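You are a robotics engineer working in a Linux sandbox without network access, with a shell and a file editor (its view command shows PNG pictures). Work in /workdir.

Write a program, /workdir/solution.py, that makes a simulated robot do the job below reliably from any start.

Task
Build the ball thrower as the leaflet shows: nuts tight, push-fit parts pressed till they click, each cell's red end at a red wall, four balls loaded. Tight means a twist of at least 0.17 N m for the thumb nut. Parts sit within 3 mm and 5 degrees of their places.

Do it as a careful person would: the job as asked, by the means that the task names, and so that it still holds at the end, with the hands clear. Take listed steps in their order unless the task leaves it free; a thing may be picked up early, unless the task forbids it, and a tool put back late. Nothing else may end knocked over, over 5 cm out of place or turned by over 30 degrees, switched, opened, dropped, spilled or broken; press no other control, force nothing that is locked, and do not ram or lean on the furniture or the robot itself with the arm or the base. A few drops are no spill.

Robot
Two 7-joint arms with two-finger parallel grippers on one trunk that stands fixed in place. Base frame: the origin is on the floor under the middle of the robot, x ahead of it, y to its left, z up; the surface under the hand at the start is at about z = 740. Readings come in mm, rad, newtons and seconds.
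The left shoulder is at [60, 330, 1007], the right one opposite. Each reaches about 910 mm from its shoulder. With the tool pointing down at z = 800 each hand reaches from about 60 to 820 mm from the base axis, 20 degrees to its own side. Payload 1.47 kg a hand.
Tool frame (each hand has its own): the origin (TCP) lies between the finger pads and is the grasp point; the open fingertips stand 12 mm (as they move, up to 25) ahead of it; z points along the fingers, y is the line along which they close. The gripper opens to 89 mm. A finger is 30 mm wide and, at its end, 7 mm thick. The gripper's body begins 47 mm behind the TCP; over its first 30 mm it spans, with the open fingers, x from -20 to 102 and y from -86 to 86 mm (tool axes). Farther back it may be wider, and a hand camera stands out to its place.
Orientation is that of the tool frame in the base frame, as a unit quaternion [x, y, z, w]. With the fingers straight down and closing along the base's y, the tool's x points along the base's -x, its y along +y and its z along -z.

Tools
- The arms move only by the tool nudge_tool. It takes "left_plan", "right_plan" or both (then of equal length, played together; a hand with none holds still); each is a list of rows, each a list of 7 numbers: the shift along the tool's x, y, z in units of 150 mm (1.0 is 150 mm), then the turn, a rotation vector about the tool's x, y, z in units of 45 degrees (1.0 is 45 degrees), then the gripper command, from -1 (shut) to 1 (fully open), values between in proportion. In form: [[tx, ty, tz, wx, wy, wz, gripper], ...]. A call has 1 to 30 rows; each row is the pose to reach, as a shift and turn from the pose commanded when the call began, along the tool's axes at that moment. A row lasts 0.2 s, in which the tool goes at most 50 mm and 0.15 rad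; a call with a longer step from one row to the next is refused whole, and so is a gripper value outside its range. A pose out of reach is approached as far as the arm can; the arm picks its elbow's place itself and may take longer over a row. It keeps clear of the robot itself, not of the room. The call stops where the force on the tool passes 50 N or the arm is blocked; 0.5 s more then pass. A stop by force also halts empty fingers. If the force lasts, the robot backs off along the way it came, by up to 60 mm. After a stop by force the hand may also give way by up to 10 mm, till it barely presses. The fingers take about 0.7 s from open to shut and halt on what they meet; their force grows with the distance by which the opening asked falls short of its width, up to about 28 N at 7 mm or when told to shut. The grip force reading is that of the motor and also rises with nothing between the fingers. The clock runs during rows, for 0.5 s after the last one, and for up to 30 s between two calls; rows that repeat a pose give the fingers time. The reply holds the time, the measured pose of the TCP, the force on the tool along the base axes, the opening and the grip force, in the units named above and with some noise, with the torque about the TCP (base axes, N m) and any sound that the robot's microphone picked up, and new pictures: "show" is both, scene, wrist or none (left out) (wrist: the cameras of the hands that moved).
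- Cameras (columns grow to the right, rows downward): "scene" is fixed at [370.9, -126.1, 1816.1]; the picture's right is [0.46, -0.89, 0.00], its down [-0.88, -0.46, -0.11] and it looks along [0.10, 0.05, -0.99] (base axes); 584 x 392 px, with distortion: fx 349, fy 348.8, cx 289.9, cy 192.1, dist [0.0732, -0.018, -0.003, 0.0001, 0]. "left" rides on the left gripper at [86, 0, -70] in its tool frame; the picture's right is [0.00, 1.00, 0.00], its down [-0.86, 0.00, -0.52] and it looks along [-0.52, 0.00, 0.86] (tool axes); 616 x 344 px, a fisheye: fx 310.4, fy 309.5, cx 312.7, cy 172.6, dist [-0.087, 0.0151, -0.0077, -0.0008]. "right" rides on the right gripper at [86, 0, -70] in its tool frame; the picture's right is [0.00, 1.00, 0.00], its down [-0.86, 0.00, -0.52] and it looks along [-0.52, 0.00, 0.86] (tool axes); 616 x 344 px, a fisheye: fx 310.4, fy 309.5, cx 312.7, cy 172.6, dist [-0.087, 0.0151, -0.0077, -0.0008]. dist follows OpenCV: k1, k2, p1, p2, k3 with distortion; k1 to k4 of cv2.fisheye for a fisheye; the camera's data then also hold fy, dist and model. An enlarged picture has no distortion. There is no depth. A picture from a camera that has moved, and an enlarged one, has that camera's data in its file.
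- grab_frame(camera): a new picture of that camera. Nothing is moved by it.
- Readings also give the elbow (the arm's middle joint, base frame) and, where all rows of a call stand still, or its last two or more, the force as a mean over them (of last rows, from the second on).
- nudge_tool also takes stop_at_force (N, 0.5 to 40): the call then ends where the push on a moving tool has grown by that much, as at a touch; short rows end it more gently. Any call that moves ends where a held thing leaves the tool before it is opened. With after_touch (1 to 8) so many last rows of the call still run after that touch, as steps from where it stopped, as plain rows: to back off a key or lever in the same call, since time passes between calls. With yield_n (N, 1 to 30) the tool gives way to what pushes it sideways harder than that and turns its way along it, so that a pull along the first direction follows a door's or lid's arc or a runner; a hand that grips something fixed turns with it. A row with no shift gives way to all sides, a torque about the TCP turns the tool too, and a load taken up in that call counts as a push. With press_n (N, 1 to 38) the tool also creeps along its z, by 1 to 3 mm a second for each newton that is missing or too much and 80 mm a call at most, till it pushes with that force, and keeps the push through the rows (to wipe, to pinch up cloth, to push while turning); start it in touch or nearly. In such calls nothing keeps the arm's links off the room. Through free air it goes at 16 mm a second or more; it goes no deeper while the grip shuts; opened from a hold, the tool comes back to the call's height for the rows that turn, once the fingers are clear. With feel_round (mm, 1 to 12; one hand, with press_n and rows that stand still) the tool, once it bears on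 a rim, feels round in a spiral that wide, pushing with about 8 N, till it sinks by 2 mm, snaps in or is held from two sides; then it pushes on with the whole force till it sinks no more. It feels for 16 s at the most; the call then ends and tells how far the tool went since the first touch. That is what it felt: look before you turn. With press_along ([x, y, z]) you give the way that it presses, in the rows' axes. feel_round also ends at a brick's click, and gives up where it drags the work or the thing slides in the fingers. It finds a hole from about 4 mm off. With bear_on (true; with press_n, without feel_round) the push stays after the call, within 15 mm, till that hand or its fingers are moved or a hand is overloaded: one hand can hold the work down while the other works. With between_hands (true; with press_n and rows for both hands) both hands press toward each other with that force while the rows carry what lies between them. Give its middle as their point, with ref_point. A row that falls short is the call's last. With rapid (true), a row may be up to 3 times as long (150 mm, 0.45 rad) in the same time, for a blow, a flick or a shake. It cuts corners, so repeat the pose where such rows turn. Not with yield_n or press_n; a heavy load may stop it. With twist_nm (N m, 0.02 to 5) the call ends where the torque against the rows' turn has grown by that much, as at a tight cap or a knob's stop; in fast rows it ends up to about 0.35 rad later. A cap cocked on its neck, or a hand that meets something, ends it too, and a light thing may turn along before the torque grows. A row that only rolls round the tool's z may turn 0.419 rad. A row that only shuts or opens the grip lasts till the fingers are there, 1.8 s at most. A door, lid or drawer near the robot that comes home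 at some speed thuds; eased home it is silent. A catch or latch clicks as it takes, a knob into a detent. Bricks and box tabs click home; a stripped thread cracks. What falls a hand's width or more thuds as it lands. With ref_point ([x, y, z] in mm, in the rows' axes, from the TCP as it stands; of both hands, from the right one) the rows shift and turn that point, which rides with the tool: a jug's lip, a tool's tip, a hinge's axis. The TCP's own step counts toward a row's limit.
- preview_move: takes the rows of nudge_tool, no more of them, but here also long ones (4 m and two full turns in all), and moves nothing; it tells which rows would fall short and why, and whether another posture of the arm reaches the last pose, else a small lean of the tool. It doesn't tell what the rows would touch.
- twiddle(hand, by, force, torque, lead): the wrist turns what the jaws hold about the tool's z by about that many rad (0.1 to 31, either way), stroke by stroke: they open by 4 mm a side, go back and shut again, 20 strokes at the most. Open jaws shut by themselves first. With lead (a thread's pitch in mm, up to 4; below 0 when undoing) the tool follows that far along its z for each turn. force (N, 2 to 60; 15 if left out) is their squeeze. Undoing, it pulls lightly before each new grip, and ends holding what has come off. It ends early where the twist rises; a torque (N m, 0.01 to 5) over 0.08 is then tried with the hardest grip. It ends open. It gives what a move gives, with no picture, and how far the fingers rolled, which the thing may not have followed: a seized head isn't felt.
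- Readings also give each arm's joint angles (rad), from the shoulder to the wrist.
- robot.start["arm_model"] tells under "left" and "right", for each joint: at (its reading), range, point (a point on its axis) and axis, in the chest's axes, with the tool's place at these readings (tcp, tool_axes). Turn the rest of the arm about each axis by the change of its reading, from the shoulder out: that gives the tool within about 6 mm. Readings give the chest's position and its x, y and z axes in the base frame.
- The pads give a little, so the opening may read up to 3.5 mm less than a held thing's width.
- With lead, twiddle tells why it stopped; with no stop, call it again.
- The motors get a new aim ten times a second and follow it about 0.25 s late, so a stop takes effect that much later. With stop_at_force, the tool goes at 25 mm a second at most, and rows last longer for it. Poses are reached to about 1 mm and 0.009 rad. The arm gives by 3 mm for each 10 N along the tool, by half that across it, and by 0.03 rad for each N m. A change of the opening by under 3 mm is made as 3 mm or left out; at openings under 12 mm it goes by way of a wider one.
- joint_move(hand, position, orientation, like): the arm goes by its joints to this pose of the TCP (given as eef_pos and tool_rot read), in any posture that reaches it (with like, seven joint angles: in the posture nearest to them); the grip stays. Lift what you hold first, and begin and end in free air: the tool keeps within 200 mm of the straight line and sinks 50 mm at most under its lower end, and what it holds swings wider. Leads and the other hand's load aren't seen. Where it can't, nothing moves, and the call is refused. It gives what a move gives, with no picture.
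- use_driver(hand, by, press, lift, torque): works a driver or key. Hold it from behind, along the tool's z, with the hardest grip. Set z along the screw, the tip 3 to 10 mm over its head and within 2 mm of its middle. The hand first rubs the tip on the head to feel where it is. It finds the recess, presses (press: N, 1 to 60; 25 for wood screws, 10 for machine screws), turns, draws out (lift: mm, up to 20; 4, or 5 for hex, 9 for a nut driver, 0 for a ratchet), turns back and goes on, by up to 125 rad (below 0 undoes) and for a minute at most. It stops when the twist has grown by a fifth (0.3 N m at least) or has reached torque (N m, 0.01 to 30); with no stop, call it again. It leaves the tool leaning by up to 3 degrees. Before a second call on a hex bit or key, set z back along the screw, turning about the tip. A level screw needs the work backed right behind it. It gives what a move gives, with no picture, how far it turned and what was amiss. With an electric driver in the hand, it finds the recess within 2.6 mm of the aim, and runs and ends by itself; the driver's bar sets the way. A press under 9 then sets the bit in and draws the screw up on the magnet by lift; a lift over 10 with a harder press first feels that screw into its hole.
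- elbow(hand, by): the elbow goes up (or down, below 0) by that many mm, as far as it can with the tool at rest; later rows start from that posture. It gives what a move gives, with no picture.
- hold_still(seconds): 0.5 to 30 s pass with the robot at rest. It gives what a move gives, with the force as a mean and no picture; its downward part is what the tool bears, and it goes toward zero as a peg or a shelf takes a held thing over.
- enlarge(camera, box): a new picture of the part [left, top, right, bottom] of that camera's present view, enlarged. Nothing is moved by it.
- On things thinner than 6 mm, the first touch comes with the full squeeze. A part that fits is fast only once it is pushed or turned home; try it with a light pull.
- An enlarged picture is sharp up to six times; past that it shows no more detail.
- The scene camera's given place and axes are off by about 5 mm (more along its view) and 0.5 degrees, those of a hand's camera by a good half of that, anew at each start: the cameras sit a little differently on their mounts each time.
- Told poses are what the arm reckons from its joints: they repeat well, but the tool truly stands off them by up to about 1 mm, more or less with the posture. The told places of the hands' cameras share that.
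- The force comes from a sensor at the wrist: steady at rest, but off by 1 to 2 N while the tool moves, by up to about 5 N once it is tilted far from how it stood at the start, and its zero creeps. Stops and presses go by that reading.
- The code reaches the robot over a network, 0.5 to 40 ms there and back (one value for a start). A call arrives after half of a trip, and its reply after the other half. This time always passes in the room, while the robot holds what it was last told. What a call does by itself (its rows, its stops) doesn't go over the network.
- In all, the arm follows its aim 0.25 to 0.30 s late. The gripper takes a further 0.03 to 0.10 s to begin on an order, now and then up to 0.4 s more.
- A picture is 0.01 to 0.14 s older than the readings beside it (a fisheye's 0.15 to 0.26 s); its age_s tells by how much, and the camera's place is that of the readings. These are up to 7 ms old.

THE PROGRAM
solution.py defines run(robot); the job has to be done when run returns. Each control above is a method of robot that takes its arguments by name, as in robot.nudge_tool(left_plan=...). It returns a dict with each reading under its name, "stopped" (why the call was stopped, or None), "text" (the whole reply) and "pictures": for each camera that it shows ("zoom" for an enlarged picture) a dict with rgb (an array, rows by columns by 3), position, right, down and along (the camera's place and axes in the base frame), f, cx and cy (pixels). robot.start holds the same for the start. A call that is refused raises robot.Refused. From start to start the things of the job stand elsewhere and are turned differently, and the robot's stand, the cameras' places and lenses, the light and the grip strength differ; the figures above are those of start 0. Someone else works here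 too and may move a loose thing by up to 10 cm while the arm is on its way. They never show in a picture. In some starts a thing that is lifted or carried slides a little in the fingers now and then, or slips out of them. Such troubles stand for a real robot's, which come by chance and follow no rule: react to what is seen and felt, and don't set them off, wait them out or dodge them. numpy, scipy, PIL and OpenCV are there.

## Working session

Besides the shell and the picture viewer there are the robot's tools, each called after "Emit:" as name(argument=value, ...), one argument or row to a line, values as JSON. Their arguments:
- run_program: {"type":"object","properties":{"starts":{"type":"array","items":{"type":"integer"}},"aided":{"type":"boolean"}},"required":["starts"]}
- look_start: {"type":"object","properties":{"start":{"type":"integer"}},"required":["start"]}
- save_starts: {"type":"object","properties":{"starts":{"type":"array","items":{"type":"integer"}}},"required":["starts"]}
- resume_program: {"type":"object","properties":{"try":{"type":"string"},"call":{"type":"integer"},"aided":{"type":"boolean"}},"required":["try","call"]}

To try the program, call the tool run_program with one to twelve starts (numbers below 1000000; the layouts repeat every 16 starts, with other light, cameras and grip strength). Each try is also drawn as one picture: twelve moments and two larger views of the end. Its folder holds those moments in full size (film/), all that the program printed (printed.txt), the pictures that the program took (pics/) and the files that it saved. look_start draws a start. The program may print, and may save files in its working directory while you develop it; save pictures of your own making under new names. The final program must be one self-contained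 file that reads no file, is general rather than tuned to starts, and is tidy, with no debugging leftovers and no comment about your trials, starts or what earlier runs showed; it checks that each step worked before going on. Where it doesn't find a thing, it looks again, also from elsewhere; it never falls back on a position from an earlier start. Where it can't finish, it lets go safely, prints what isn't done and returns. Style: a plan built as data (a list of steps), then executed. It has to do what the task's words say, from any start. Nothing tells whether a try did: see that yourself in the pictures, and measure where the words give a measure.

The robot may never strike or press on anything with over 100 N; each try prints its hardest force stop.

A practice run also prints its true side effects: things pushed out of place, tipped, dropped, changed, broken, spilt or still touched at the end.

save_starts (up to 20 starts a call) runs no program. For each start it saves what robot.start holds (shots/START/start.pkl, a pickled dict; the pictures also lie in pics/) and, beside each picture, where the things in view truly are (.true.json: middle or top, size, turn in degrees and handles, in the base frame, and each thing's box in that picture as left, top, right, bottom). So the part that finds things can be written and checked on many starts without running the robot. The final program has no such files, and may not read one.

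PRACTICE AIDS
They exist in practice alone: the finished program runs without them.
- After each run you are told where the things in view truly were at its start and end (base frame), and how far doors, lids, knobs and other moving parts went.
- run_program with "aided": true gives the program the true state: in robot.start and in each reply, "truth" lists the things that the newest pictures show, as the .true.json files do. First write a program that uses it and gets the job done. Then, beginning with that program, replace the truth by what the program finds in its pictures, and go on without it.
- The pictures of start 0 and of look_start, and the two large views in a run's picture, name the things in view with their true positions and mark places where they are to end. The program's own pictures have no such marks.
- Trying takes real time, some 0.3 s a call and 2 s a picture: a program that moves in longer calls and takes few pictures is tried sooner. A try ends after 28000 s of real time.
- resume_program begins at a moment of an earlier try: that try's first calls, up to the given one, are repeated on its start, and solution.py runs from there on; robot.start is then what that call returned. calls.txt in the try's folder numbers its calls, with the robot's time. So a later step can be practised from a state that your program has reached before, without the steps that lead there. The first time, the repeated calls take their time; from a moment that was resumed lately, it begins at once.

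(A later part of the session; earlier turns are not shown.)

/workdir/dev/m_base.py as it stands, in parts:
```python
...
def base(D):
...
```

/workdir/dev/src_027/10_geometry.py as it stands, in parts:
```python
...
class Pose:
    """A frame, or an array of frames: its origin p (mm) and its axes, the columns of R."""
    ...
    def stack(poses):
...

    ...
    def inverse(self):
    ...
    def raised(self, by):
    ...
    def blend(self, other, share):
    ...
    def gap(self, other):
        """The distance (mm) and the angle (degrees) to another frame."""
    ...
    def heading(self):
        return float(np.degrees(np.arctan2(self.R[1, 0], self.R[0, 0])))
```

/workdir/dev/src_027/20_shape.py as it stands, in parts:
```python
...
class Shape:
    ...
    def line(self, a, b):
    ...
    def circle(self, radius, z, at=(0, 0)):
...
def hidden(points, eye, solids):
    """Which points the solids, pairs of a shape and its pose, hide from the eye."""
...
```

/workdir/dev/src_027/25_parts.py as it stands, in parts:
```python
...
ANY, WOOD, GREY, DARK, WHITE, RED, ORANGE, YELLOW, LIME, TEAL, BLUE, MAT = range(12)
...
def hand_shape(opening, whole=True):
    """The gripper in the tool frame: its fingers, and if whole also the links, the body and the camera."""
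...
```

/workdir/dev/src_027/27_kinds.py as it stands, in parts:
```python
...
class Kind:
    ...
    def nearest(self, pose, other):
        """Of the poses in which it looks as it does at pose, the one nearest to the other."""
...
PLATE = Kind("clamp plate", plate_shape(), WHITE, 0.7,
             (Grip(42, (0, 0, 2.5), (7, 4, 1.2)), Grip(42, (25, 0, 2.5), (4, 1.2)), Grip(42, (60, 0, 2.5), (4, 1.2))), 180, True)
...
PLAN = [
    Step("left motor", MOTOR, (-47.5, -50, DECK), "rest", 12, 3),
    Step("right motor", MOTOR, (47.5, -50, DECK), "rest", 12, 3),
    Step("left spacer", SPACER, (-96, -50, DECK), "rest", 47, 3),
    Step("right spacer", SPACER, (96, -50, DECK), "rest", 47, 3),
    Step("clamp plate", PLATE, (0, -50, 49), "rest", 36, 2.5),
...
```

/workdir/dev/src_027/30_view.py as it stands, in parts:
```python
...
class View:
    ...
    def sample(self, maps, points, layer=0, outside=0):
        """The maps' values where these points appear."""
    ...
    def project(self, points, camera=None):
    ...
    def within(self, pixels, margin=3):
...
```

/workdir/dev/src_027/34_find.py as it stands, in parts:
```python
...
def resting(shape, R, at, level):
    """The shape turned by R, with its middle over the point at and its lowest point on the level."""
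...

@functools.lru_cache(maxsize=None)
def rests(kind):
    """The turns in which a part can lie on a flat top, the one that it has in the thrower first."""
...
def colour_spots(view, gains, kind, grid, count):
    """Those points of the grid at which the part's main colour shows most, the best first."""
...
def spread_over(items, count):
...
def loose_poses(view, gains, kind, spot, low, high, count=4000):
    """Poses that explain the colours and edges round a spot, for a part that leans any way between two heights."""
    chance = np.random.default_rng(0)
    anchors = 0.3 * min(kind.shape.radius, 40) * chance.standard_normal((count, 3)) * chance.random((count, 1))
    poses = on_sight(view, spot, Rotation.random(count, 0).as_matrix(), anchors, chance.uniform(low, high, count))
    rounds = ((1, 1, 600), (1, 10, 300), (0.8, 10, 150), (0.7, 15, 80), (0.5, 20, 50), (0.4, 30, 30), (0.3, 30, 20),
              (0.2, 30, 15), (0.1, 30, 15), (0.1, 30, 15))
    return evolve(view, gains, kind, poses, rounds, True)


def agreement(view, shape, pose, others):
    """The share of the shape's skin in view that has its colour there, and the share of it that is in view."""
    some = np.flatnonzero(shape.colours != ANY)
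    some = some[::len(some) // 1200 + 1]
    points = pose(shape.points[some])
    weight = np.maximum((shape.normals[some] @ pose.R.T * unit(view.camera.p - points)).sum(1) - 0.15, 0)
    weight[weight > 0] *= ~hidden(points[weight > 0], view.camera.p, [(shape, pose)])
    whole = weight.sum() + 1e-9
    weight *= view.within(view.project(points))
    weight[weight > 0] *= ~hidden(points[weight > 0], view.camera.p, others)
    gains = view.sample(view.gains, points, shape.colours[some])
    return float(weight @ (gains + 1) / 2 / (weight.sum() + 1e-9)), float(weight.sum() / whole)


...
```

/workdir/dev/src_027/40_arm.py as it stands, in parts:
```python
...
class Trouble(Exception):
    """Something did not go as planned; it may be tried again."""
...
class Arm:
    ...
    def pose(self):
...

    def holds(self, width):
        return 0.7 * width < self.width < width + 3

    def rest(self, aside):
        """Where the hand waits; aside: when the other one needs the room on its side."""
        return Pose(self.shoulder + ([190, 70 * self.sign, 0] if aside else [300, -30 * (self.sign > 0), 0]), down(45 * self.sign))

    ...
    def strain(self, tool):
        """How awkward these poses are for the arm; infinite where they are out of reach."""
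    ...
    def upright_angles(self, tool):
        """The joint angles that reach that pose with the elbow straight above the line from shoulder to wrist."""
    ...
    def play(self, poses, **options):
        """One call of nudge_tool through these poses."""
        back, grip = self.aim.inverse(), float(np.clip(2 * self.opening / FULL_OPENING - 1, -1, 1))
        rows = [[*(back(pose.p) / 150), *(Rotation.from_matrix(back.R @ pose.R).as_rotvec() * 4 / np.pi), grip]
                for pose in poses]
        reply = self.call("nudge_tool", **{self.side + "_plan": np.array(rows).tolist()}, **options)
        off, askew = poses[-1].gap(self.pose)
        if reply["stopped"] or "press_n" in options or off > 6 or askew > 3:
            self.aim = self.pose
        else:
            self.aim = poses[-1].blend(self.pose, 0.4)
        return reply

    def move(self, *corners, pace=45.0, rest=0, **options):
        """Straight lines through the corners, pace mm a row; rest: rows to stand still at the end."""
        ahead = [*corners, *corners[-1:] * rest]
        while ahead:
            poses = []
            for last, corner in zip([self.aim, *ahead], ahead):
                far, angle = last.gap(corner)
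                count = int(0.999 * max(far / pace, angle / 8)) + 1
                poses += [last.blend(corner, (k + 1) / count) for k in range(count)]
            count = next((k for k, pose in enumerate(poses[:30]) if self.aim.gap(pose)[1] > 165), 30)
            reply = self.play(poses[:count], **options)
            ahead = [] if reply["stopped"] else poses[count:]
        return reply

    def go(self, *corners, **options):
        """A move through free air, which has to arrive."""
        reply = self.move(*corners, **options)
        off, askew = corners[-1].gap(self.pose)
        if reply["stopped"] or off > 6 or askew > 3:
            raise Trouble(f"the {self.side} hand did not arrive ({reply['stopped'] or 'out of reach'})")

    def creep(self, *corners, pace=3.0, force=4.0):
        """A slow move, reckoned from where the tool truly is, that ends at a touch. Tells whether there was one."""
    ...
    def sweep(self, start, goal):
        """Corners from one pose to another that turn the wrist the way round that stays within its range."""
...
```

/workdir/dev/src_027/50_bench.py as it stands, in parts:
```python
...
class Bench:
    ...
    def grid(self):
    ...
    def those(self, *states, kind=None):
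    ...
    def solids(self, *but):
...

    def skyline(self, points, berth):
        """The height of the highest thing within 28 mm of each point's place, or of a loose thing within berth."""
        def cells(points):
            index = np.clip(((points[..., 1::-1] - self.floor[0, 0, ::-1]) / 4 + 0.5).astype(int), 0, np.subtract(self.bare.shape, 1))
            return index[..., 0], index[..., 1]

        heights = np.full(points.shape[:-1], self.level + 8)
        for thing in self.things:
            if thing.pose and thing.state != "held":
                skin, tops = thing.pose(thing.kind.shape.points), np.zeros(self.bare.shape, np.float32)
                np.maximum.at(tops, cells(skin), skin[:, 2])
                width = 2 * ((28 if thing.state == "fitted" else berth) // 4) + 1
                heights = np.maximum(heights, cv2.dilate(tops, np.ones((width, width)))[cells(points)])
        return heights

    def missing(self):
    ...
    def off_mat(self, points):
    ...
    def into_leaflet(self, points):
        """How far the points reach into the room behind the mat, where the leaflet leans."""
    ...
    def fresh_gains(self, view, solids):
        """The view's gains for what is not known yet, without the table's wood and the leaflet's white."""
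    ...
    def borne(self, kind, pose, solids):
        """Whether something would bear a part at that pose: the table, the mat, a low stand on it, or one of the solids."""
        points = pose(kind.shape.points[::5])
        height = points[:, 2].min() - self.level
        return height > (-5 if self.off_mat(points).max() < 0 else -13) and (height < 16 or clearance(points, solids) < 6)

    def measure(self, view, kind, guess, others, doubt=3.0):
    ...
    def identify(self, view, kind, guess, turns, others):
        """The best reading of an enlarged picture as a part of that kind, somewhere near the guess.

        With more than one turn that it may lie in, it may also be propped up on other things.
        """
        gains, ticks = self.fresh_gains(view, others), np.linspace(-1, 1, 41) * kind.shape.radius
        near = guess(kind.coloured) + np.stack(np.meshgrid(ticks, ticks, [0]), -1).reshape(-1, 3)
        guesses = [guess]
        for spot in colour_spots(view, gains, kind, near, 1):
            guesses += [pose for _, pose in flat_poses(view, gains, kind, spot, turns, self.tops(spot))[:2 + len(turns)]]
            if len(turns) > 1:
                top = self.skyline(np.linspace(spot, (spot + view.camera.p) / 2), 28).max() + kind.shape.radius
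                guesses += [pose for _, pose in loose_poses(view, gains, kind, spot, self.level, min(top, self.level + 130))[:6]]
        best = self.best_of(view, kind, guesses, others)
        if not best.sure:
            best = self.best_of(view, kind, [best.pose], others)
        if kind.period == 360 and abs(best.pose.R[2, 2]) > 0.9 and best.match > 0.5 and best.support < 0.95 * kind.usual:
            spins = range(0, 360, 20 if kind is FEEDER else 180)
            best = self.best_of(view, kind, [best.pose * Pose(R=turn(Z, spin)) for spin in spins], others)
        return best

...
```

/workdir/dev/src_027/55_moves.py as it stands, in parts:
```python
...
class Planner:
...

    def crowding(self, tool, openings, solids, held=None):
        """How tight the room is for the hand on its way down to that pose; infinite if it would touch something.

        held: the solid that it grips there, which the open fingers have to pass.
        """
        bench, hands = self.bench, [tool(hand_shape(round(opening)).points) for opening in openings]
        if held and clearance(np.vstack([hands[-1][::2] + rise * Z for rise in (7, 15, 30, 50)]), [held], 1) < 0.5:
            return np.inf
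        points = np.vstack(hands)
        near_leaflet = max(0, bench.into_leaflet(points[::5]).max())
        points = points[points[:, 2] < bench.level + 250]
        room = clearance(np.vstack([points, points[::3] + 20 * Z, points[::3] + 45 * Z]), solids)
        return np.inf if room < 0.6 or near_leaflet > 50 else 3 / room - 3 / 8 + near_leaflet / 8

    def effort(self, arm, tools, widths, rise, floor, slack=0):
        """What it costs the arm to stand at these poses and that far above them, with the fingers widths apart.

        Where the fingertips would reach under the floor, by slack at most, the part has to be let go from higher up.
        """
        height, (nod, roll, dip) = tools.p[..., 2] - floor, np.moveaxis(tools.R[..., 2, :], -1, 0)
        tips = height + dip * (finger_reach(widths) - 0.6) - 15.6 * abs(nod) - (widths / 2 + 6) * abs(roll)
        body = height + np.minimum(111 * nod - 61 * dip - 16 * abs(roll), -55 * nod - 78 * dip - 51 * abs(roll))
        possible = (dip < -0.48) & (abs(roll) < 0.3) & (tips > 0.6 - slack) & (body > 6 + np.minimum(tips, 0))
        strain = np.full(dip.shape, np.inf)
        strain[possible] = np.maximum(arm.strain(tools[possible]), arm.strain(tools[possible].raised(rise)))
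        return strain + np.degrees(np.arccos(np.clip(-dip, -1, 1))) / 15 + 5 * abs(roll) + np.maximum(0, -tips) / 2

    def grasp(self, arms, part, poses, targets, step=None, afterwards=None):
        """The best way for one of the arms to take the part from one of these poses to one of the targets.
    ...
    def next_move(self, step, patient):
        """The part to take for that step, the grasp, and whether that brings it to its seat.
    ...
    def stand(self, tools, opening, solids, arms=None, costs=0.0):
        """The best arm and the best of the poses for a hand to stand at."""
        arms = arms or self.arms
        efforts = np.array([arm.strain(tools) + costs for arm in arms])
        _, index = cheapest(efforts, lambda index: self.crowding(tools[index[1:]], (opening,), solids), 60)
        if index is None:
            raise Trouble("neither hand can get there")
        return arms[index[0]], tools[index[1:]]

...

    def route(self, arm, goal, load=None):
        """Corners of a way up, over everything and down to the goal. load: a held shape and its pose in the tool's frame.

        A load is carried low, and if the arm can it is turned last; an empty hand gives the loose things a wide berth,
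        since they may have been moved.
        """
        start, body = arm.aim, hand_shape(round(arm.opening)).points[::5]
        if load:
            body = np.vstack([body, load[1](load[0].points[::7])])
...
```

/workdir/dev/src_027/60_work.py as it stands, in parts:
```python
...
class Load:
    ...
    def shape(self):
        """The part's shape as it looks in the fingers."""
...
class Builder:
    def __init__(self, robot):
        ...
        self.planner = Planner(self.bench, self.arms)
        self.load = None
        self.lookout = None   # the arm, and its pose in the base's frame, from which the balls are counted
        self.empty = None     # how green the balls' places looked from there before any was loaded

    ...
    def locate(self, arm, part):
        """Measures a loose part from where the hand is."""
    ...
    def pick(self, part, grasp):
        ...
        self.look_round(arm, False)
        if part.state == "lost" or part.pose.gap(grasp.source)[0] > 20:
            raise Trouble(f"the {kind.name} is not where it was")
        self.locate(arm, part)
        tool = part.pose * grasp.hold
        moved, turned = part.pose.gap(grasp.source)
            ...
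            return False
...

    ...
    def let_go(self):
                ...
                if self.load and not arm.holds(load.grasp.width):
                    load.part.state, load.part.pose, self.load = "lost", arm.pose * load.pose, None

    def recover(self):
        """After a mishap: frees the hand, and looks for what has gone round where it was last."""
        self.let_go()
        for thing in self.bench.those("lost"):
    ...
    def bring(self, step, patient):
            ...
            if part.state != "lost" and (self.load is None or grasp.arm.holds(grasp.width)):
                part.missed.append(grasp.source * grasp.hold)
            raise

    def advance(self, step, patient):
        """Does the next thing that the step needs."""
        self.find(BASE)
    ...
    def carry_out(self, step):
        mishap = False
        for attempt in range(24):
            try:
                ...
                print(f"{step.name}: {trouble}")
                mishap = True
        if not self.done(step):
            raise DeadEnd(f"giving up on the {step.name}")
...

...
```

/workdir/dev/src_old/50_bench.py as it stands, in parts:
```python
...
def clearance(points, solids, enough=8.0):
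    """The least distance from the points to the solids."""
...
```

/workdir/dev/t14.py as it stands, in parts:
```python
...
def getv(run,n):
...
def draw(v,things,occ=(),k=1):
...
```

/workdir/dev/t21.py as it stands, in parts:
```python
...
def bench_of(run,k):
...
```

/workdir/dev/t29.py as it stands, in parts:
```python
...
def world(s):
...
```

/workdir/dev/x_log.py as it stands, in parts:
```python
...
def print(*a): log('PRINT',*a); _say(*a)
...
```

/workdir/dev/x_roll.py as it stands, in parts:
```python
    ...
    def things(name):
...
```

View /tmp/o.png

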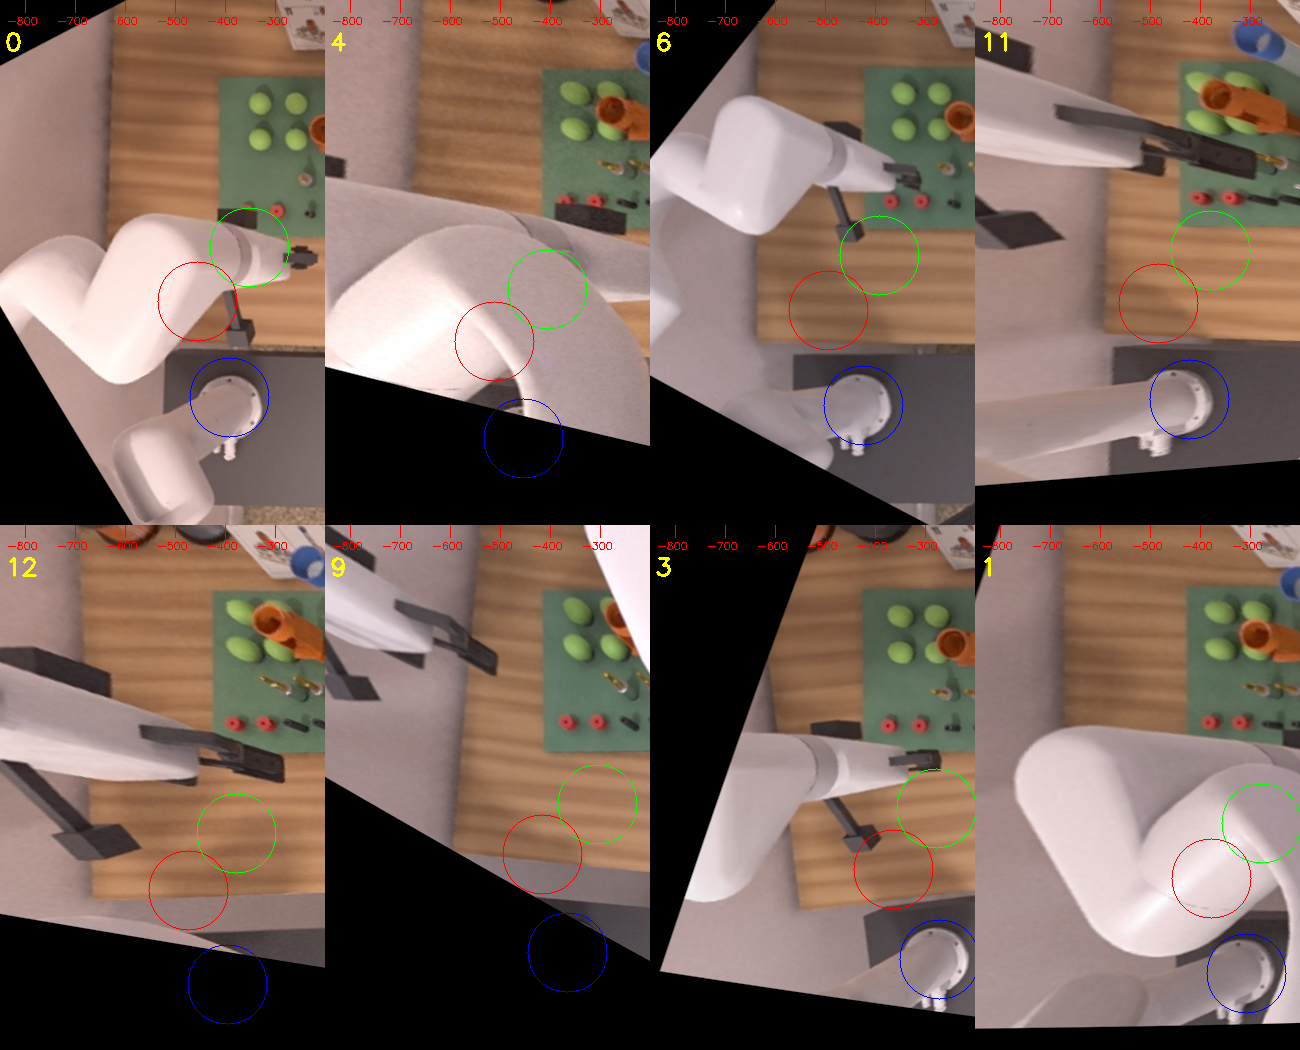

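```bash
cd /workdir; python3 - <<'E'
import re
def sub(f,a,b,n=1):
    s=open(f).read(); assert s.count(a)==n,(f,a,s.count(a)); open(f,'w').write(s.replace(a,b))
# geometry
sub('src/10_geometry.py','''        return float(np.degrees(np.arctan2(self.R[1, 0], self.R[0, 0])))
''','''        return float(np.degrees(np.arctan2(self.R[1, 0], self.R[0, 0])))

    def each(self, points):
        """The points as each of an array of frames carries them."""
        return self.p[..., None, :] + points @ np.swapaxes(self.R, -1, -2)


def in_steps(corners, mm, degrees):
    """An array of the poses from the first corner to the last, on straight lines and so far apart at the most."""
    legs = [Pose.stack(corners[:1])]
    for a, b in zip(corners, corners[1:]):
        count = int(0.999 * max(np.divide(a.gap(b), (mm, degrees)))) + 1
        legs.append(a.blend(b, np.arange(1, count + 1)[:, None] / count))
    return Pose(np.vstack([leg.p for leg in legs]), np.vstack([leg.R for leg in legs]))
''')
# arm
sub('src/40_arm.py','''            poses = []
            for last, corner in zip([self.aim, *ahead], ahead):
                far, angle = last.gap(corner)
                count = int(0.999 * max(far / pace, angle / 8)) + 1
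                poses += [last.blend(corner, (k + 1) / count) for k in range(count)]
''','''            poses = list(in_steps([self.aim, *ahead], pace, 8))[1:]
''')
sub('src/40_arm.py','''        reply = self.move(*corners, **options)
        off, askew = corners[-1].gap(self.pose)
        if reply["stopped"] or off > 6 or askew > 3:
            raise Trouble(f"the {self.side} hand did not arrive ({reply['stopped'] or 'out of reach'})")
''','''        reply = self.move(*corners, **options)
        if not reply["stopped"] and not self.is_at(corners[-1]):
            reply = self.move(corners[-1], pace=10, rest=2)
        if reply["stopped"] or not self.is_at(corners[-1]):
            raise Trouble(f"the {self.side} hand did not arrive ({reply['stopped'] or 'out of reach'})")
''')
sub('src/40_arm.py','''        off, askew = poses[-1].gap(self.pose)
        if reply["stopped"] or "press_n" in options or off > 6 or askew > 3:
''','''        if reply["stopped"] or "press_n" in options or not self.is_at(poses[-1]):
''')
sub('src/40_arm.py','''    def holds(self, width):''','''    def is_at(self, pose):
        off, askew = pose.gap(self.pose)
        return off < 6 and askew < 3

    def holds(self, width):''')
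sub('src/40_arm.py','[190, 70 * self.sign, 0]','[190, 25 * self.sign, 0]')
# find
sub('src/34_find.py','''    some = np.flatnonzero(shape.colours != ANY)
    some = some[::len(some) // 1200 + 1]
    points = pose(shape.points[some])
''','''    some = slice(None, None, np.sum(shape.colours != ANY) // 1200 + 1)
    points, coloured = pose(shape.points[some]), shape.colours[some] != ANY
''')
sub('src/34_find.py','''    whole = weight.sum() + 1e-9
    weight *= view.within(view.project(points))
    weight[weight > 0] *= ~hidden(points[weight > 0], view.camera.p, others)
    gains = view.sample(view.gains, points, shape.colours[some])
    return float(weight @ (gains + 1) / 2 / (weight.sum() + 1e-9)), float(weight.sum() / whole)
''','''    shown = weight * view.within(view.project(points))
    shown[shown > 0] *= ~hidden(points[shown > 0], view.camera.p, others)
    gains = view.sample(view.gains, points, shape.colours[some])
    return (float(shown @ (coloured * (gains + 1) / 2) / (shown @ coloured + 1e-9)),
            float(min(shown.sum() / (weight.sum() + 1e-9), shown @ coloured / (weight @ coloured + 1e-9))))
''')
sub('src/34_find.py','''    chance = np.random.default_rng(0)
    anchors = 0.3 * min(kind.shape.radius, 40) * chance.standard_normal((count, 3)) * chance.random((count, 1))
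''','''    chance, skin = np.random.default_rng(0), kind.shape.points[kind.shape.colours == kind.colour] - kind.coloured
    anchors = chance.choice(skin, count) * chance.random((count, 1))
''')
# bench
sub('src/50_bench.py','''    def skyline(self, points, berth):
        """The height of the highest thing within 28 mm of each point's place, or of a loose thing within berth."""
''','''    def skyline(self, berth=28, loose_berth=28):
        """A function that tells for points how high the highest thing within berth of each one's place is."""
''')
sub('src/50_bench.py','''        heights = np.full(points.shape[:-1], self.level + 8)
''','''        heights = np.full(self.bare.shape, self.level + 8)
''')
sub('src/50_bench.py','''                width = 2 * ((28 if thing.state == "fitted" else berth) // 4) + 1
                heights = np.maximum(heights, cv2.dilate(tops, np.ones((width, width)))[cells(points)])
        return heights
''','''                width = 2 * ((berth if thing.state == "fitted" else loose_berth) // 4) + 1
                heights = np.maximum(heights, cv2.dilate(tops, np.ones((width, width))))
        return lambda points: heights[cells(points)]
''')
sub('src/50_bench.py','self.skyline(np.linspace(spot, (spot + view.camera.p) / 2), 28).max()','self.skyline()(np.linspace(spot, (spot + view.camera.p) / 2)).max()')
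sub('src/50_bench.py','''        height = points[:, 2].min() - self.level
        return height > (-5 if self.off_mat(points).max() < 0 else -13) and (height < 16 or clearance(points, solids) < 6)
''','''        height, room = points[:, 2].min() - self.level, clearance(points, solids)
        return height > (-5 if self.off_mat(points).max() < 0 else -13) and room > -4 and (height < 16 or room < 6)
''')
# moves
s=open('src/55_moves.py').read(); i=s.index('    def route(self')
s=s[:i]+'''    def route(self, arm, goal):
        """Corners of an empty hand's way to the goal. It gives the loose things a wide berth: they may have been moved."""
        way = in_steps([arm.aim, *arm.sweep(arm.aim, goal)], 25, 15)
        hand = way.each(hand_shape(round(arm.opening)).points[::5])
        lift = (self.bench.skyline(28, 124)(hand) + 17 - hand[..., 2]).max(1)
        return [*arched(way, np.maximum(lift, 0), 0.5), goal]

    def carry(self, arm, goal, shape, held):
        """Corners of the way on which a held shape is least high over the mat and least long over other things.

        Each way tried steps aside into a lane, follows that, and steps to the goal; it turns on one of these legs.
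        """
        bench, start, skyline = self.bench, arm.aim, self.bench.skyline(18, 18)
        turns, across = [start.R, *(corner.R for corner in arm.sweep(start, goal))], bench.mat.R[:, 1]

        def laid_out(out, back, turning, thinned):
            places = [start.p, start.p + out * across, goal.p + back * across, goal.p]
            corners = [*(Pose(place, start.R) for place in places[:turning]),
                       *map(Pose, np.linspace(places[turning], places[turning + 1], len(turns)), turns),
                       *(Pose(place, goal.R) for place in places[turning + 2:])]
            way = in_steps([a for a, b in zip(corners, corners[1:]) if max(a.gap(b)) > 0.01] + [goal], 17, 8)
            load = way.each(held(spread_over(shape.points, 600 // thinned)))
            body = np.hstack([load, way.each(hand_shape(round(arm.width)).points[::3 * thinned])])
            lift, covered = (skyline(body) + 12 - body[..., 2]).max(1), skyline(load).max(1) > bench.level + 9
            lift[[0, -1]] = np.maximum(lift[[0, -1]], (17, 0))
            for k in np.flatnonzero(covered[:-1] & covered[1:])[::-1]:
                lift[k] = max(lift[k], lift[k + 1] + way.p[k + 1, 2] - way.p[k, 2])
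            arch = arched(way, lift, 5)
            fall = load[..., 2].min(1) + arch.p[:, 2] - way.p[:, 2] - bench.level
            risk = (fall * (1 + 2 * covered) + 15 * np.minimum(self.strain(arm, arch), 500)
                    + 3 * np.maximum(0, bench.off_mat(load.mean(1)) + 20)
                    + 10 * np.maximum(0, bench.into_leaflet(body).max(1)))
            return risk.sum() + risk[1:] @ abs(np.diff(arch.p[:, 2])) / 17, arch

        best = min(itertools.product(range(-120, 121, 40), range(-150, 151, 50), range(3)),
                   key=lambda choice: laid_out(*choice, 8)[0])
        arch = laid_out(*best, 1)[1]
        return [arch[0], *arch, goal]
'''
s=s.replace('''@functools.lru_cache(maxsize=None)
def holds(''','''def arched(way, lift, slope):
    """The way with each pose lifted by that much at least, and so that it rises and falls no steeper than the slope."""
    apart = np.linalg.norm(way.p[:, None, :2] - way.p[:, :2], axis=-1)
    return Pose(np.c_[way.p[:, :2], (way.p[:, 2] + lift - slope * apart).max(1)], way.R)


@functools.lru_cache(maxsize=None)
def holds(''')
s=s.replace('''    def crowding(self''','''    def strain(self, arm, tools):
        """The arm's strain at these poses, and more where hand or forearm is beside the mat: a wall may stand there."""
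        bulk = self.bench.mat.inverse()(tools.each(np.array([(25, 0, -80), (0, 0, -400)])))
        beside = abs(bulk[..., 0]).max(-1) - self.bench.mat_size[0] / 2
        return arm.strain(tools) + np.where(beside < 40, np.maximum(0, beside + 25) / 15, np.inf)

    def crowding(self''')
s=s.replace("np.maximum(arm.strain(tools[possible]), arm.strain(tools[possible].raised(rise)))","np.maximum(self.strain(arm, tools[possible]), arm.strain(tools[possible].raised(rise)))")
s=s.replace("efforts = np.array([arm.strain(tools) + costs for arm in arms])","efforts = np.array([self.strain(arm, tools) + costs for arm in arms])")
open('src/55_moves.py','w').write(s)
E
grep -n "route\|skyline" src/*.py dev/x_*.py
```

```text
src/50_bench.py:77:    def skyline(self, berth=28, loose_berth=28):
src/50_bench.py:232:                top = self.skyline()(np.linspace(spot, (spot + view.camera.p) / 2)).max() + kind.shape.radius
src/55_moves.py:222:    def route(self, arm, goal):
src/55_moves.py:226:        lift = (self.bench.skyline(28, 124)(hand) + 17 - hand[..., 2]).max(1)
src/55_moves.py:234:        bench, start, skyline = self.bench, arm.aim, self.bench.skyline(18, 18)
src/55_moves.py:245:            lift, covered = (skyline(body) + 12 - body[..., 2]).max(1), skyline(load).max(1) > bench.level + 9
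src/60_work.py:34:                arm.move(*self.planner.route(arm, goal))
src/60_work.py:42:            arm.go(*self.planner.route(arm, goal, (self.load.part.kind.shape, self.load.pose)), pace=18, rest=2)
src/60_work.py:49:            arm.go(*self.planner.route(arm, goal), rest=2)
```

```bash
cd /workdir; python3 - <<'E'
def sub(f,a,b,n=1):
    s=open(f).read(); assert s.count(a)==n,(f,a,s.count(a)); open(f,'w').write(s.replace(a,b))
sub('src/55_moves.py','''        return [*arched(way, np.maximum(lift, 0), 0.5), goal]
''','''        arch = arched(way, np.maximum(lift, 0), 0.5)
        return [arch[0], *arch, arch[-1], goal]
''')
sub('src/55_moves.py','''        return [arch[0], *arch, goal]
''','''        return [arch[0], *arch, arch[-1], goal]
''')
sub('src/60_work.py','''            arm.go(*self.planner.route(arm, goal, (self.load.part.kind.shape, self.load.pose)), pace=18, rest=2)
''','''            arm.go(*self.planner.carry(arm, goal, self.load.part.kind.shape, self.load.pose), pace=18, rest=2)
''')
sub('src/60_work.py','''            arm.go(*self.planner.route(arm, goal), rest=2)
''','''            way = self.planner.route(arm, goal)
            if self.wary and way[-2].gap(goal)[0] > 3:
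                arm.go(*way[:-1])
                arm.go(goal, pace=5, stop_at_force=6)
            else:
                arm.go(*way, rest=2)
''')
sub('src/60_work.py','''        self.load = None
        self.lookout''','''        self.load = None
        self.wary = False     # after a mishap the hands come down slowly, ready for a touch
        self.lookout''')
sub('src/60_work.py','''        if part.state == "lost" or part.pose.gap(grasp.source)[0] > 20:
            raise Trouble(f"the {kind.name} is not where it was")
        self.locate(arm, part)
''','''        if part.state == "lost":
            raise Trouble(f"the {kind.name} is not where it was")
        if part.pose.gap(grasp.source)[0] > 20:
            return False
        self.locate(arm, part)
''')
sub('src/60_work.py','''                    load.part.state, load.part.pose, self.load = "lost", arm.pose * load.pose, None
''','''                    load.part.state, load.part.pose, self.load = "lost", arm.pose * load.pose, None
        for arm in self.arms:
            if arm.aim.p[2] < self.bench.level + 150:
                arm.move(arm.aim.raised(35), pace=15)
''')
sub('src/60_work.py','''                part.missed.append(grasp.source * grasp.hold)
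            raise
''','''                part.missed.append(grasp.source * grasp.hold)
            if part.state == "loose":
                part.state = "lost"
            raise
''')
sub('src/60_work.py','''        mishap = False
        for attempt''','''        mishap = self.wary = False
        for attempt''')
sub('src/60_work.py','''                mishap = True
''','''                mishap = self.wary = True
''')
E
export OMP_NUM_THREADS=1; cat > dev/t34.py <<'E'
exec(open('/workdir/dev/t29.py').read())
tiles=[]
for s in map(int,sys.argv[1:]):
    b=world(s); be=b.bench; im=np.full((520,1400,3),255,np.uint8); px=lambda p:tuple(((be.base.pose.inverse()(p)[:2]*(1.5,-1.5))+(700,340)).astype(int).tolist())
    for t in be.things:
        for q in t.pose(t.kind.shape.points[::3]): cv2.circle(im,px(q),1,(200,200,200),-1)
    for k,step in enumerate(PLAN):
        for n in range(4):
            part,g,direct=b.planner.next_move(step,True); arm=g.arm
            arm.aim=g.source*g.hold; arm.readings[arm.side+'_joint angles']=arm.upright_angles(arm.aim); arm.readings[arm.side+'_grip_width']=g.width; part.state='held'
            goal=g.target.raised(step.entry+9 if direct else 20)*g.hold; t=time.time()
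            way=b.planner.carry(arm,goal,part.kind.shape,g.hold.inverse()); t=time.time()-t
            L=[(w*g.hold.inverse())(part.kind.shape.points[::5]) for w in way]; H=[l[:,2].min()-748 for l in L]
            col=tuple(int(c) for c in cv2.applyColorMap(np.uint8([[k*37%256]]),cv2.COLORMAP_JET)[0,0]*0.8)
            for a,c,h in zip(L,L[1:],H[1:]): cv2.line(im,px(a.mean(0)),px(c.mean(0)),col,1+int(h/30))
            print(s,step.name,arm.side[0],'' if direct else 'relay',f'turn {arm.aim.gap(goal)[1]:.0f} strain {b.planner.strain(arm,Pose.stack(way)).max():.1f} {t:.1f}s',' '.join(f'{h:.0f}' for h in H[1:-2:2]),'|',round(H[-1]))
            part.pose=g.target; part.state='loose'
            if direct: part.state,part.step='fitted',step; part.pose=part.kind.nearest(be.base.pose*step.seat,part.pose); break
    tiles.append(im)
cv2.imwrite('/tmp/o.png',np.vstack(tiles))
E
python3 dev/t34.py 0 13
```

```text
0 left motor l  turn 15 strain 1.6 0.1s 42 49 49 49 49 41 | 39
0 right motor l  turn 15 strain 1.9 0.2s 35 33 20 51 51 51 51 51 51 51 51 | 39
0 left spacer l  turn 15 strain 1.5 0.2s 20 20 37 43 21 29 77 77 | 74
0 right spacer r  turn 15 strain 2.6 0.2s 20 20 20 30 20 20 20 20 20 20 20 23 77 77 | 74
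0 clamp plate r  turn 90 strain 2.3 0.2s 27 26 101 101 101 101 101 101 | 94
0 left thumb nut l  turn 30 strain 1.4 0.2s 20 20 20 20 20 20 44 20 20 26 83 83 | 74
0 right thumb nut l  turn 45 strain 2.0 0.2s 20 20 20 20 44 23 81 81 81 81 81 81 81 81 81 81 | 74
0 left flywheel r  turn 30 strain 1.8 0.2s 20 34 34 34 34 20 26 97 97 97 97 97 97 97 | 94
0 right flywheel r  turn 30 strain 1.9 0.2s 20 25 20 20 97 97 97 97 97 97 | 94
0 front cell r  turn 0 strain 2.3 0.2s 20 30 30 24 20 33 33 33 33 86 86 86 86 86 86 86 86 | 46
0 back cell r  turn 0 strain 2.2 0.2s 20 20 20 29 29 29 29 20 63 63 63 63 63 63 63 59 | 46
0 control board r  turn 0 strain 1.8 0.2s 20 20 20 39 39 39 | 33
0 knob r  turn 15 strain 1.8 0.2s 20 20 20 20 60 60 | 58
0 servo r  turn 0 strain 2.3 0.2s 20 20 20 20 20 20 20 30 20 20 28 28 28 28 64 64 | 61
0 feeder l  turn 0 strain 2.2 0.2s 20 20 90 90 90 90 90 90 | 36
0 tube l  turn 15 strain 2.9 0.2s 20 60 129 129 129 129 129 | 127
0 first ball l  turn 28 strain 1.9 0.2s 20 20 20 20 20 20 20 20 106 239 239 239 239 239 239 | 228
0 second ball l  turn 28 strain 1.9 0.2s 20 20 20 20 20 52 177 239 239 239 239 239 239 | 228
0 third ball l  turn 28 strain 1.9 0.2s 20 20 20 20 20 20 20 20 103 239 239 239 239 239 239 | 228
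0 fourth ball l  turn 28 strain 1.9 0.2s 20 20 20 20 20 20 20 114 239 239 239 239 239 239 239 | 228
13 left motor l  turn 0 strain 2.0 0.1s 40 49 49 49 49 41 | 39
13 right motor l  turn 45 strain 2.0 0.2s 27 50 50 49 49 49 49 41 41 41 41 | 39
13 left spacer l  turn 0 strain 1.8 0.1s 20 24 77 77 | 74
13 right spacer l  turn 15 strain 2.0 0.2s 20 20 20 20 20 20 20 20 20 20 20 20 20 77 77 | 74
13 clamp plate r  turn 90 strain 2.8 0.2s 27 27 101 101 101 101 101 97 | 94
13 left thumb nut l  turn 15 strain 1.8 0.2s 20 20 20 20 20 77 77 | 74
13 right thumb nut l  turn 30 strain 2.0 0.2s 20 20 20 20 20 20 20 20 22 20 20 20 20 20 20 20 77 77 77 | 74
13 left flywheel r  turn 15 strain 2.2 0.2s 20 20 22 34 34 34 34 20 97 97 97 97 97 97 97 | 94
13 right flywheel r  turn 120 strain 2.8 0.2s 20 20 20 20 96 96 96 97 97 97 | 94
13 front cell r relay turn 124 strain 3.4 0.3s 20 20 20 34 33 31 29 27 92 92 92 92 92 92 93 95 91 76 28 20 | 20
13 front cell l  turn 124 strain 2.7 0.2s 20 20 20 20 20 20 28 32 49 58 81 81 81 81 | 46
13 back cell r relay turn 124 strain 4.5 0.3s 20 20 20 20 20 20 20 20 20 20 29 29 29 29 30 30 30 20 20 20 20 20 20 | 20
13 back cell l  turn 124 strain 2.7 0.2s 22 22 22 22 22 22 22 22 22 22 46 69 69 51 49 | 46
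13 control board r  turn 0 strain 2.4 0.2s 20 20 20 39 39 39 | 33
13 knob r  turn 30 strain 2.3 0.2s 20 20 20 20 20 24 60 60 | 58
13 servo l  turn 0 strain 2.4 0.2s 20 20 20 20 65 66 66 63 64 | 61
13 feeder l  turn 0 strain inf 0.2s 20 84 84 84 84 84 84 | 36
13 tube l relay turn 19 strain 2.2 0.2s 20 20 48 48 20 20 20 20 | 20
13 tube l  turn 19 strain 2.1 0.2s 20 62 129 129 129 129 129 129 | 127
13 first ball l  turn 34 strain 2.2 0.2s 20 20 20 20 50 176 239 239 239 239 239 239 | 228
13 second ball l  turn 34 strain 2.2 0.2s 20 20 20 20 20 102 239 239 239 239 239 239 239 | 228
13 third ball l  turn 4 strain 2.3 0.2s 20 20 20 20 20 20 20 23 103 239 239 239 239 239 239 | 228
13 fourth ball l  turn 4 strain 2.2 0.2s 20 20 20 20 20 20 23 114 239 239 239 239 239 239 239 | 228
```

View /tmp/o.png

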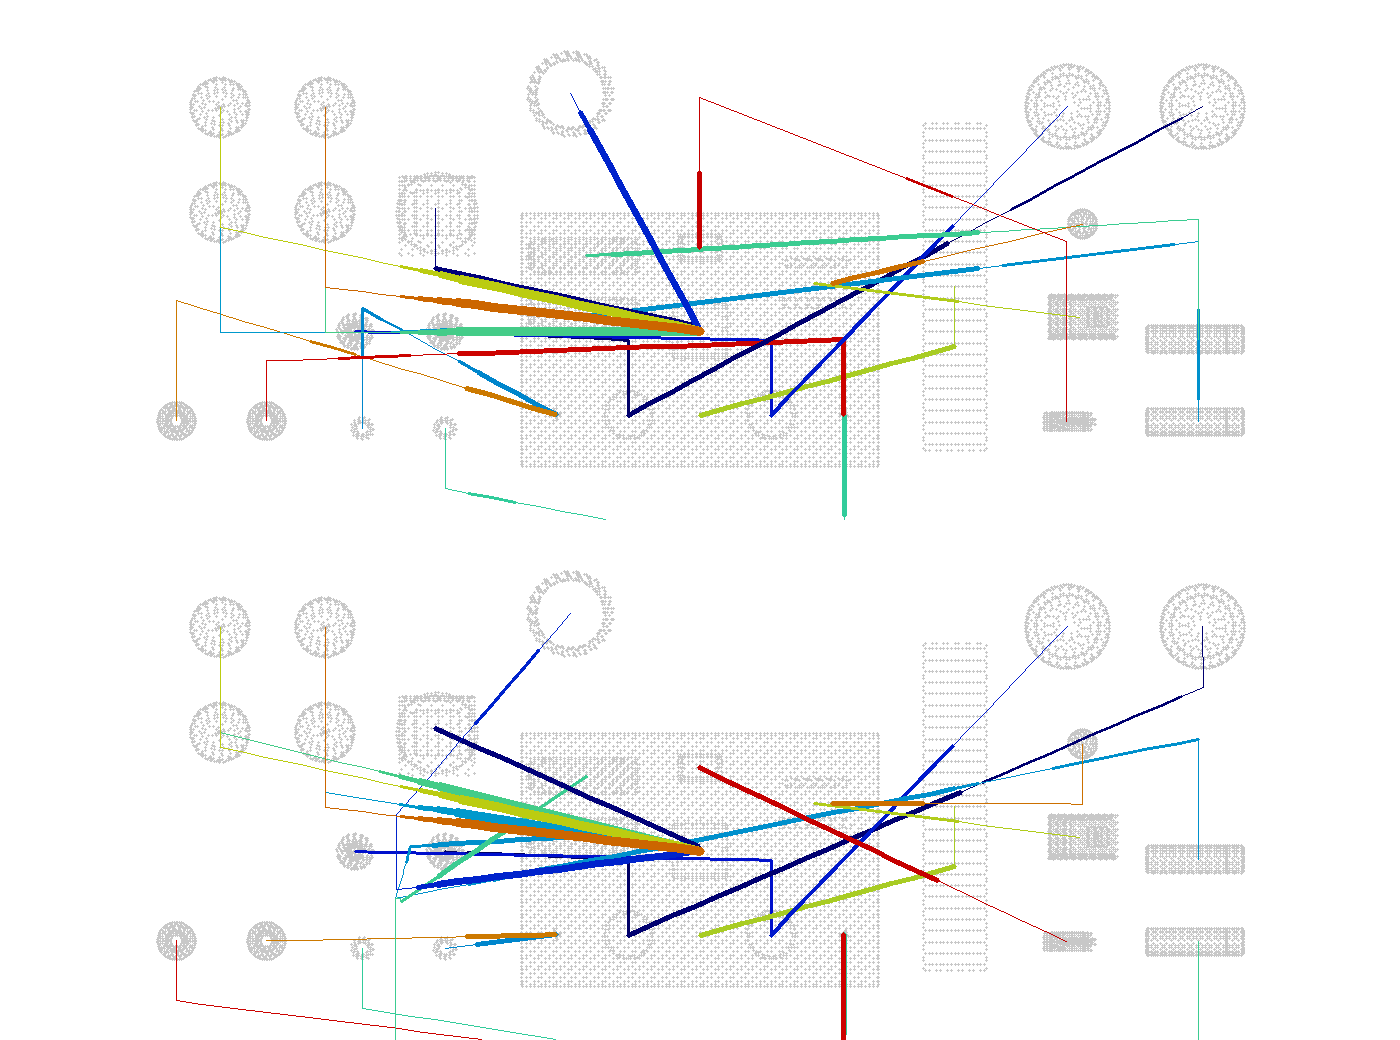

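```bash
cd /workdir; export OMP_NUM_THREADS=1; (SRC=dev/src_027 python3 dev/t28.py loose > /tmp/old.txt 2>&1 &) ; python3 dev/t28.py loose > /tmp/new.txt 2>&1; sleep 5; tail -n 20 /tmp/old.txt /tmp/new.txt; grep -nE "identify clamp" runs/027_start9/log.txt | cut -c1-170 | head -30; grep -nE "#8[0-9] identify" runs/027_start9/log.txt | cut -c1-170
```

```text
==> /tmp/old.txt <==
026_start7 387 thumb nut 0.7 0.48 True [ 3.86 -1.77 -2.11] [-0.17 -0.21  0.96]
026_start7 352 thumb nut 0.7 0.5 True [ 4.66  0.21 -2.49] [ 0.14 -0.22  0.97]
026_start7 345 thumb nut 0.7 0.42 True [-0.38 -0.46  0.89] [ 0. -0.  1.]
026_start7 255 thumb nut 0.7 0.49 True [ 4.87  0.04 -2.58] [-0.06 -0.26  0.96]
026_start7 254 thumb nut 0.7 0.44 True [ 3.85  0.6  -1.07] [0.   0.22 0.97]
026_start7 248 thumb nut 0.7 0.42 True [-0.29 -0.13  0.25] [0. 0. 1.]
026_start7 935 feeder 0.53 0.3 False [-20.33 -62.93  68.59] [-0.26 -0.22 -0.94]
025_start1 21 spacer 0.78 0.65 True [-2.27 58.47 27.09] [-0.01  0.02 -1.  ]
025_start1 10 tube 0.75 0.14 False [151.57 -30.29  23.45] [ 1.   -0.    0.04]
026_start2 327 flywheel 0.56 0.41 True [ 43.51  26.74 -30.96] [-0.  0.  1.]
026_start2 14 motor 0.49 0.42 True [ 1.55 59.86 -0.06] [0. 0. 1.]
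026_start2 9 feeder 0.58 0.33 False [ -8.53 -27.8   23.69] [1.   0.   0.04]
026_start7 16 spacer 0.64 0.48 True [ 1.54 -3.87 36.36] [ 0. -0. -1.]
026_start7 9 tube 0.57 0.12 False [-33.8  -23.03  23.45] [1.   0.   0.04]
nut 8/14 feeder 9/11 knob 7/7 cell 9/9 plate 5/5 motor 10/11 servo 6/6 board 6/6 flywheel 14/15 spacer 9/11 tube 4/6 all 87 / 101 199s

==> /tmp/new.txt <==
026_start7 387 thumb nut 0.7 0.5 True [ 3.85 -1.75 -2.02] [-0.11 -0.25  0.96]
026_start7 352 thumb nut 0.7 0.49 True [ 4.67  0.21 -2.49] [ 0.11 -0.24  0.97]
026_start7 345 thumb nut 0.7 0.42 True [-0.37 -0.49  0.91] [0. 0. 1.]
026_start7 255 thumb nut 0.7 0.48 True [ 4.81  0.03 -2.28] [-0.   -0.27  0.96]
026_start7 254 thumb nut 0.7 0.5 True [ 4.77  0.01 -2.06] [-0.02 -0.27  0.96]
026_start7 248 thumb nut 0.7 0.42 True [-0.27 -0.1   0.22] [0. 0. 1.]
026_start7 1039 feeder 0.53 0.41 True [ 0.21  0.17 -0.32] [0.   0.77 0.64]
026_start7 935 feeder 0.53 0.16 False [ 57.51 -53.85  -8.62] [-1.   -0.    0.04]
026_start7 903 feeder 0.53 0.41 True [ 0.24  0.07 -0.06] [0.   0.77 0.64]
025_start1 21 spacer 0.78 0.56 True [-0.65 55.01 -0.1 ] [-0. -0.  1.]
025_start1 10 tube 0.75 0.14 False [151.57 -30.29  23.45] [ 1.   -0.    0.04]
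026_start2 421 cell 0.63 0.36 False [  0.06 -10.5   -9.33] [-1. -0. -0.]
026_start2 327 flywheel 0.56 0.44 True [ 43.53  26.73 -30.96] [-0. -0.  1.]
026_start2 14 motor 0.49 0.43 True [ 1.55 59.86 -0.07] [-0.  0.  1.]
026_start2 9 feeder 0.58 0.33 False [ -8.53 -27.8   23.69] [1.   0.   0.04]
026_start7 355 flywheel 0.66 0.58 True [ 10.29   1.52 -18.85] [-0.31 -0.37  0.88]
026_start7 17 spacer 0.6 0.5 True [ 3.39 54.81 -0.05] [0. 0. 1.]
026_start7 9 tube 0.57 0.12 False [-33.8  -23.03  23.45] [1.   0.   0.04]
nut 8/14 feeder 7/11 knob 7/7 cell 8/9 plate 5/5 motor 10/11 servo 6/6 board 6/6 flywheel 13/15 spacer 9/11 tube 4/6 all 83 / 101 199s
36:   #30 identify clamp plate at [169.96  32.84   8.32] up [0.   0.01 1.  ] sup 0.85 match 0.86 flat False sure True cpu 1.7
212:   #214 identify clamp plate at [ 86.45 -19.38  17.85] up [-0.05 -0.26 -0.97] sup 0.66 match 0.83 flat False sure True cpu 5.8
216:   #219 identify clamp plate at [ 84.17 -62.14  25.79] up [-0.06 -0.53 -0.85] sup 0.59 match 0.68 flat False sure True cpu 4.8
223:   #226 identify clamp plate at [ 79.5  -18.48  37.55] up [ 0.05 -0.79  0.61] sup 0.73 match 0.81 flat False sure True cpu 4.6
230:   #233 identify clamp plate at [83.8  30.27 16.76] up [ 0.   -0.4   0.92] sup 0.58 match 0.71 flat False sure True cpu 5.5
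236:   #239 identify clamp plate at [65.2  59.47 22.05] up [ 0.91 -0.28  0.32] sup 0.50 match 0.90 flat False sure False cpu 5.1
238:   #240 identify clamp plate at [57.45 28.24 32.61] up [-0.   -0.83  0.56] sup 0.56 match 0.68 flat False sure False cpu 5.2
244:   #246 identify clamp plate at [59.41 22.09 32.52] up [0.   0.83 0.56] sup 0.55 match 0.68 flat False sure False cpu 5.3
246:   #247 identify clamp plate at [ 40.24   8.36 143.07] up [-0.4   0.85 -0.34] sup 0.40 match 0.81 flat False sure False cpu 5.5
255:   #258 identify clamp plate at [63.17 23.47 18.7 ] up [-0.01 -0.43  0.9 ] sup 0.61 match 0.71 flat False sure True cpu 4.6
258:   #261 identify clamp plate at [ 78.03 -28.75  11.34] up [-0.03 -0.99  0.17] sup 0.74 match 0.88 flat False sure True cpu 6.8
262:   #266 identify clamp plate at [75.95 46.94  3.52] up [ 0.75  0.63 -0.21] sup 0.39 match 0.87 flat False sure False cpu 4.2
269:   #277 identify clamp plate at [ 76.48 -21.14  17.05] up [ 0.   -0.02  1.  ] sup 0.59 match 0.79 flat False sure True cpu 4.5
93:   #85 identify motor at [-230.34  -20.16   11.71] up [ 1. -0.  0.] sup 0.47 match 0.83 flat True sure True cpu 1.6
98:   #88 identify motor at [-327.64  -17.81   12.  ] up [1. 0. 0.] sup 0.51 match 0.75 flat True sure True cpu 2.0
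```

```bash
cd /workdir; export OMP_NUM_THREADS=1; cat > dev/t35.py <<'E'
exec(open('/workdir/dev/t28.py').read())
run='027_start9'; be,S=bench_of(run,4); tiles=[]
for t in be.those('loose',kind=PLATE): t.state='lost'
for n in (214,219,226,233,239,240,246,258,261,277):
    v=getv(run,n); others=[v.fingers,*be.solids()]; gains=be.fresh_gains(v,others)
    g=be.grid.reshape(-1,3); px=v.project(g); g=g[(abs(px-v.size/2)<v.size*0.3).all(1)]
    spot=colour_spots(v,gains,PLATE,g,1)[0]; g=resting(PLATE.shape,np.eye(3),spot,be.level); t=time.time()
    b=be.identify(v,PLATE,g,rests(PLATE),others); P=b.pose(PLATE.shape.points)
    print(n,be.base.pose.inverse()(b.pose.p),'x',be.base.pose.R.T@b.pose.R[:,0],'up',b.pose.R[2],f'sup {b.support:.2f} match {b.match:.2f} view {b.in_view:.2f} room {clearance(P,others):.1f} low {P[:,2].min()-be.level:.1f} {time.time()-t:.0f}s',flush=True)
    im=draw(v,[(PLATE.shape,b.pose)],others); tiles.append(cv2.resize(im,(380,380)))
cv2.imwrite('/tmp/o.png',np.vstack([np.hstack(tiles[:5]),np.hstack(tiles[5:])]))
E
python3 dev/t35.py
```

```text
214 [ 79.55 -18.32  37.87] x [0.   1.   0.06] up [ 0.06 -0.79  0.61] sup 0.74 match 0.80 view 0.94 room 0.1 low 16.2 5s
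219 [ 76.14 -19.23  40.83] x [0.01 1.   0.05] up [ 0.05  0.8  -0.6 ] sup 0.66 match 0.77 view 0.93 room -0.2 low 16.0 4s
226 [ 79.51 -18.49  37.55] x [-0.    1.    0.05] up [ 0.05 -0.79  0.61] sup 0.73 match 0.81 view 0.96 room 0.1 low 16.0 4s
233 [ 74.59 -21.48  40.65] x [ 0.04 -1.   -0.05] up [-0.05 -0.79 -0.61] sup 0.76 match 0.81 view 0.99 room 0.2 low 16.0 5s
239 [ 67.28 -23.59  37.73] x [-0.27  0.96 -0.  ] up [-0.    0.83 -0.55] sup 0.78 match 0.80 view 0.99 room -0.4 low 18.2 5s
240 [ 77.99 -27.72  25.23] x [-0.28  0.96  0.06] up [ 0.06  0.16 -0.99] sup 0.47 match 0.69 view 0.96 room -3.4 low 11.3 4s
246 [ 67.34 -23.74  38.06] x [-0.27  0.96  0.  ] up [ 0.    0.84 -0.55] sup 0.79 match 0.80 view 0.99 room -0.3 low 18.5 5s
258 [ 71.68 -23.1   35.  ] x [-0.27  0.96 -0.  ] up [-0.   -0.83  0.56] sup 0.78 match 0.79 view 0.98 room -0.5 low 18.2 5s
261 [63.24 25.34 20.97] x [-0.27  0.96 -0.  ] up [-0.  1.  0.] sup 0.48 match 0.78 view 0.86 room -6.9 low -0.1 7s
277 [ 71.77 -21.01  34.4 ] x [ 0.26 -0.96 -0.  ] up [-0.    0.83  0.56] sup 0.76 match 0.79 view 0.93 room -0.3 low 17.7 5s
```

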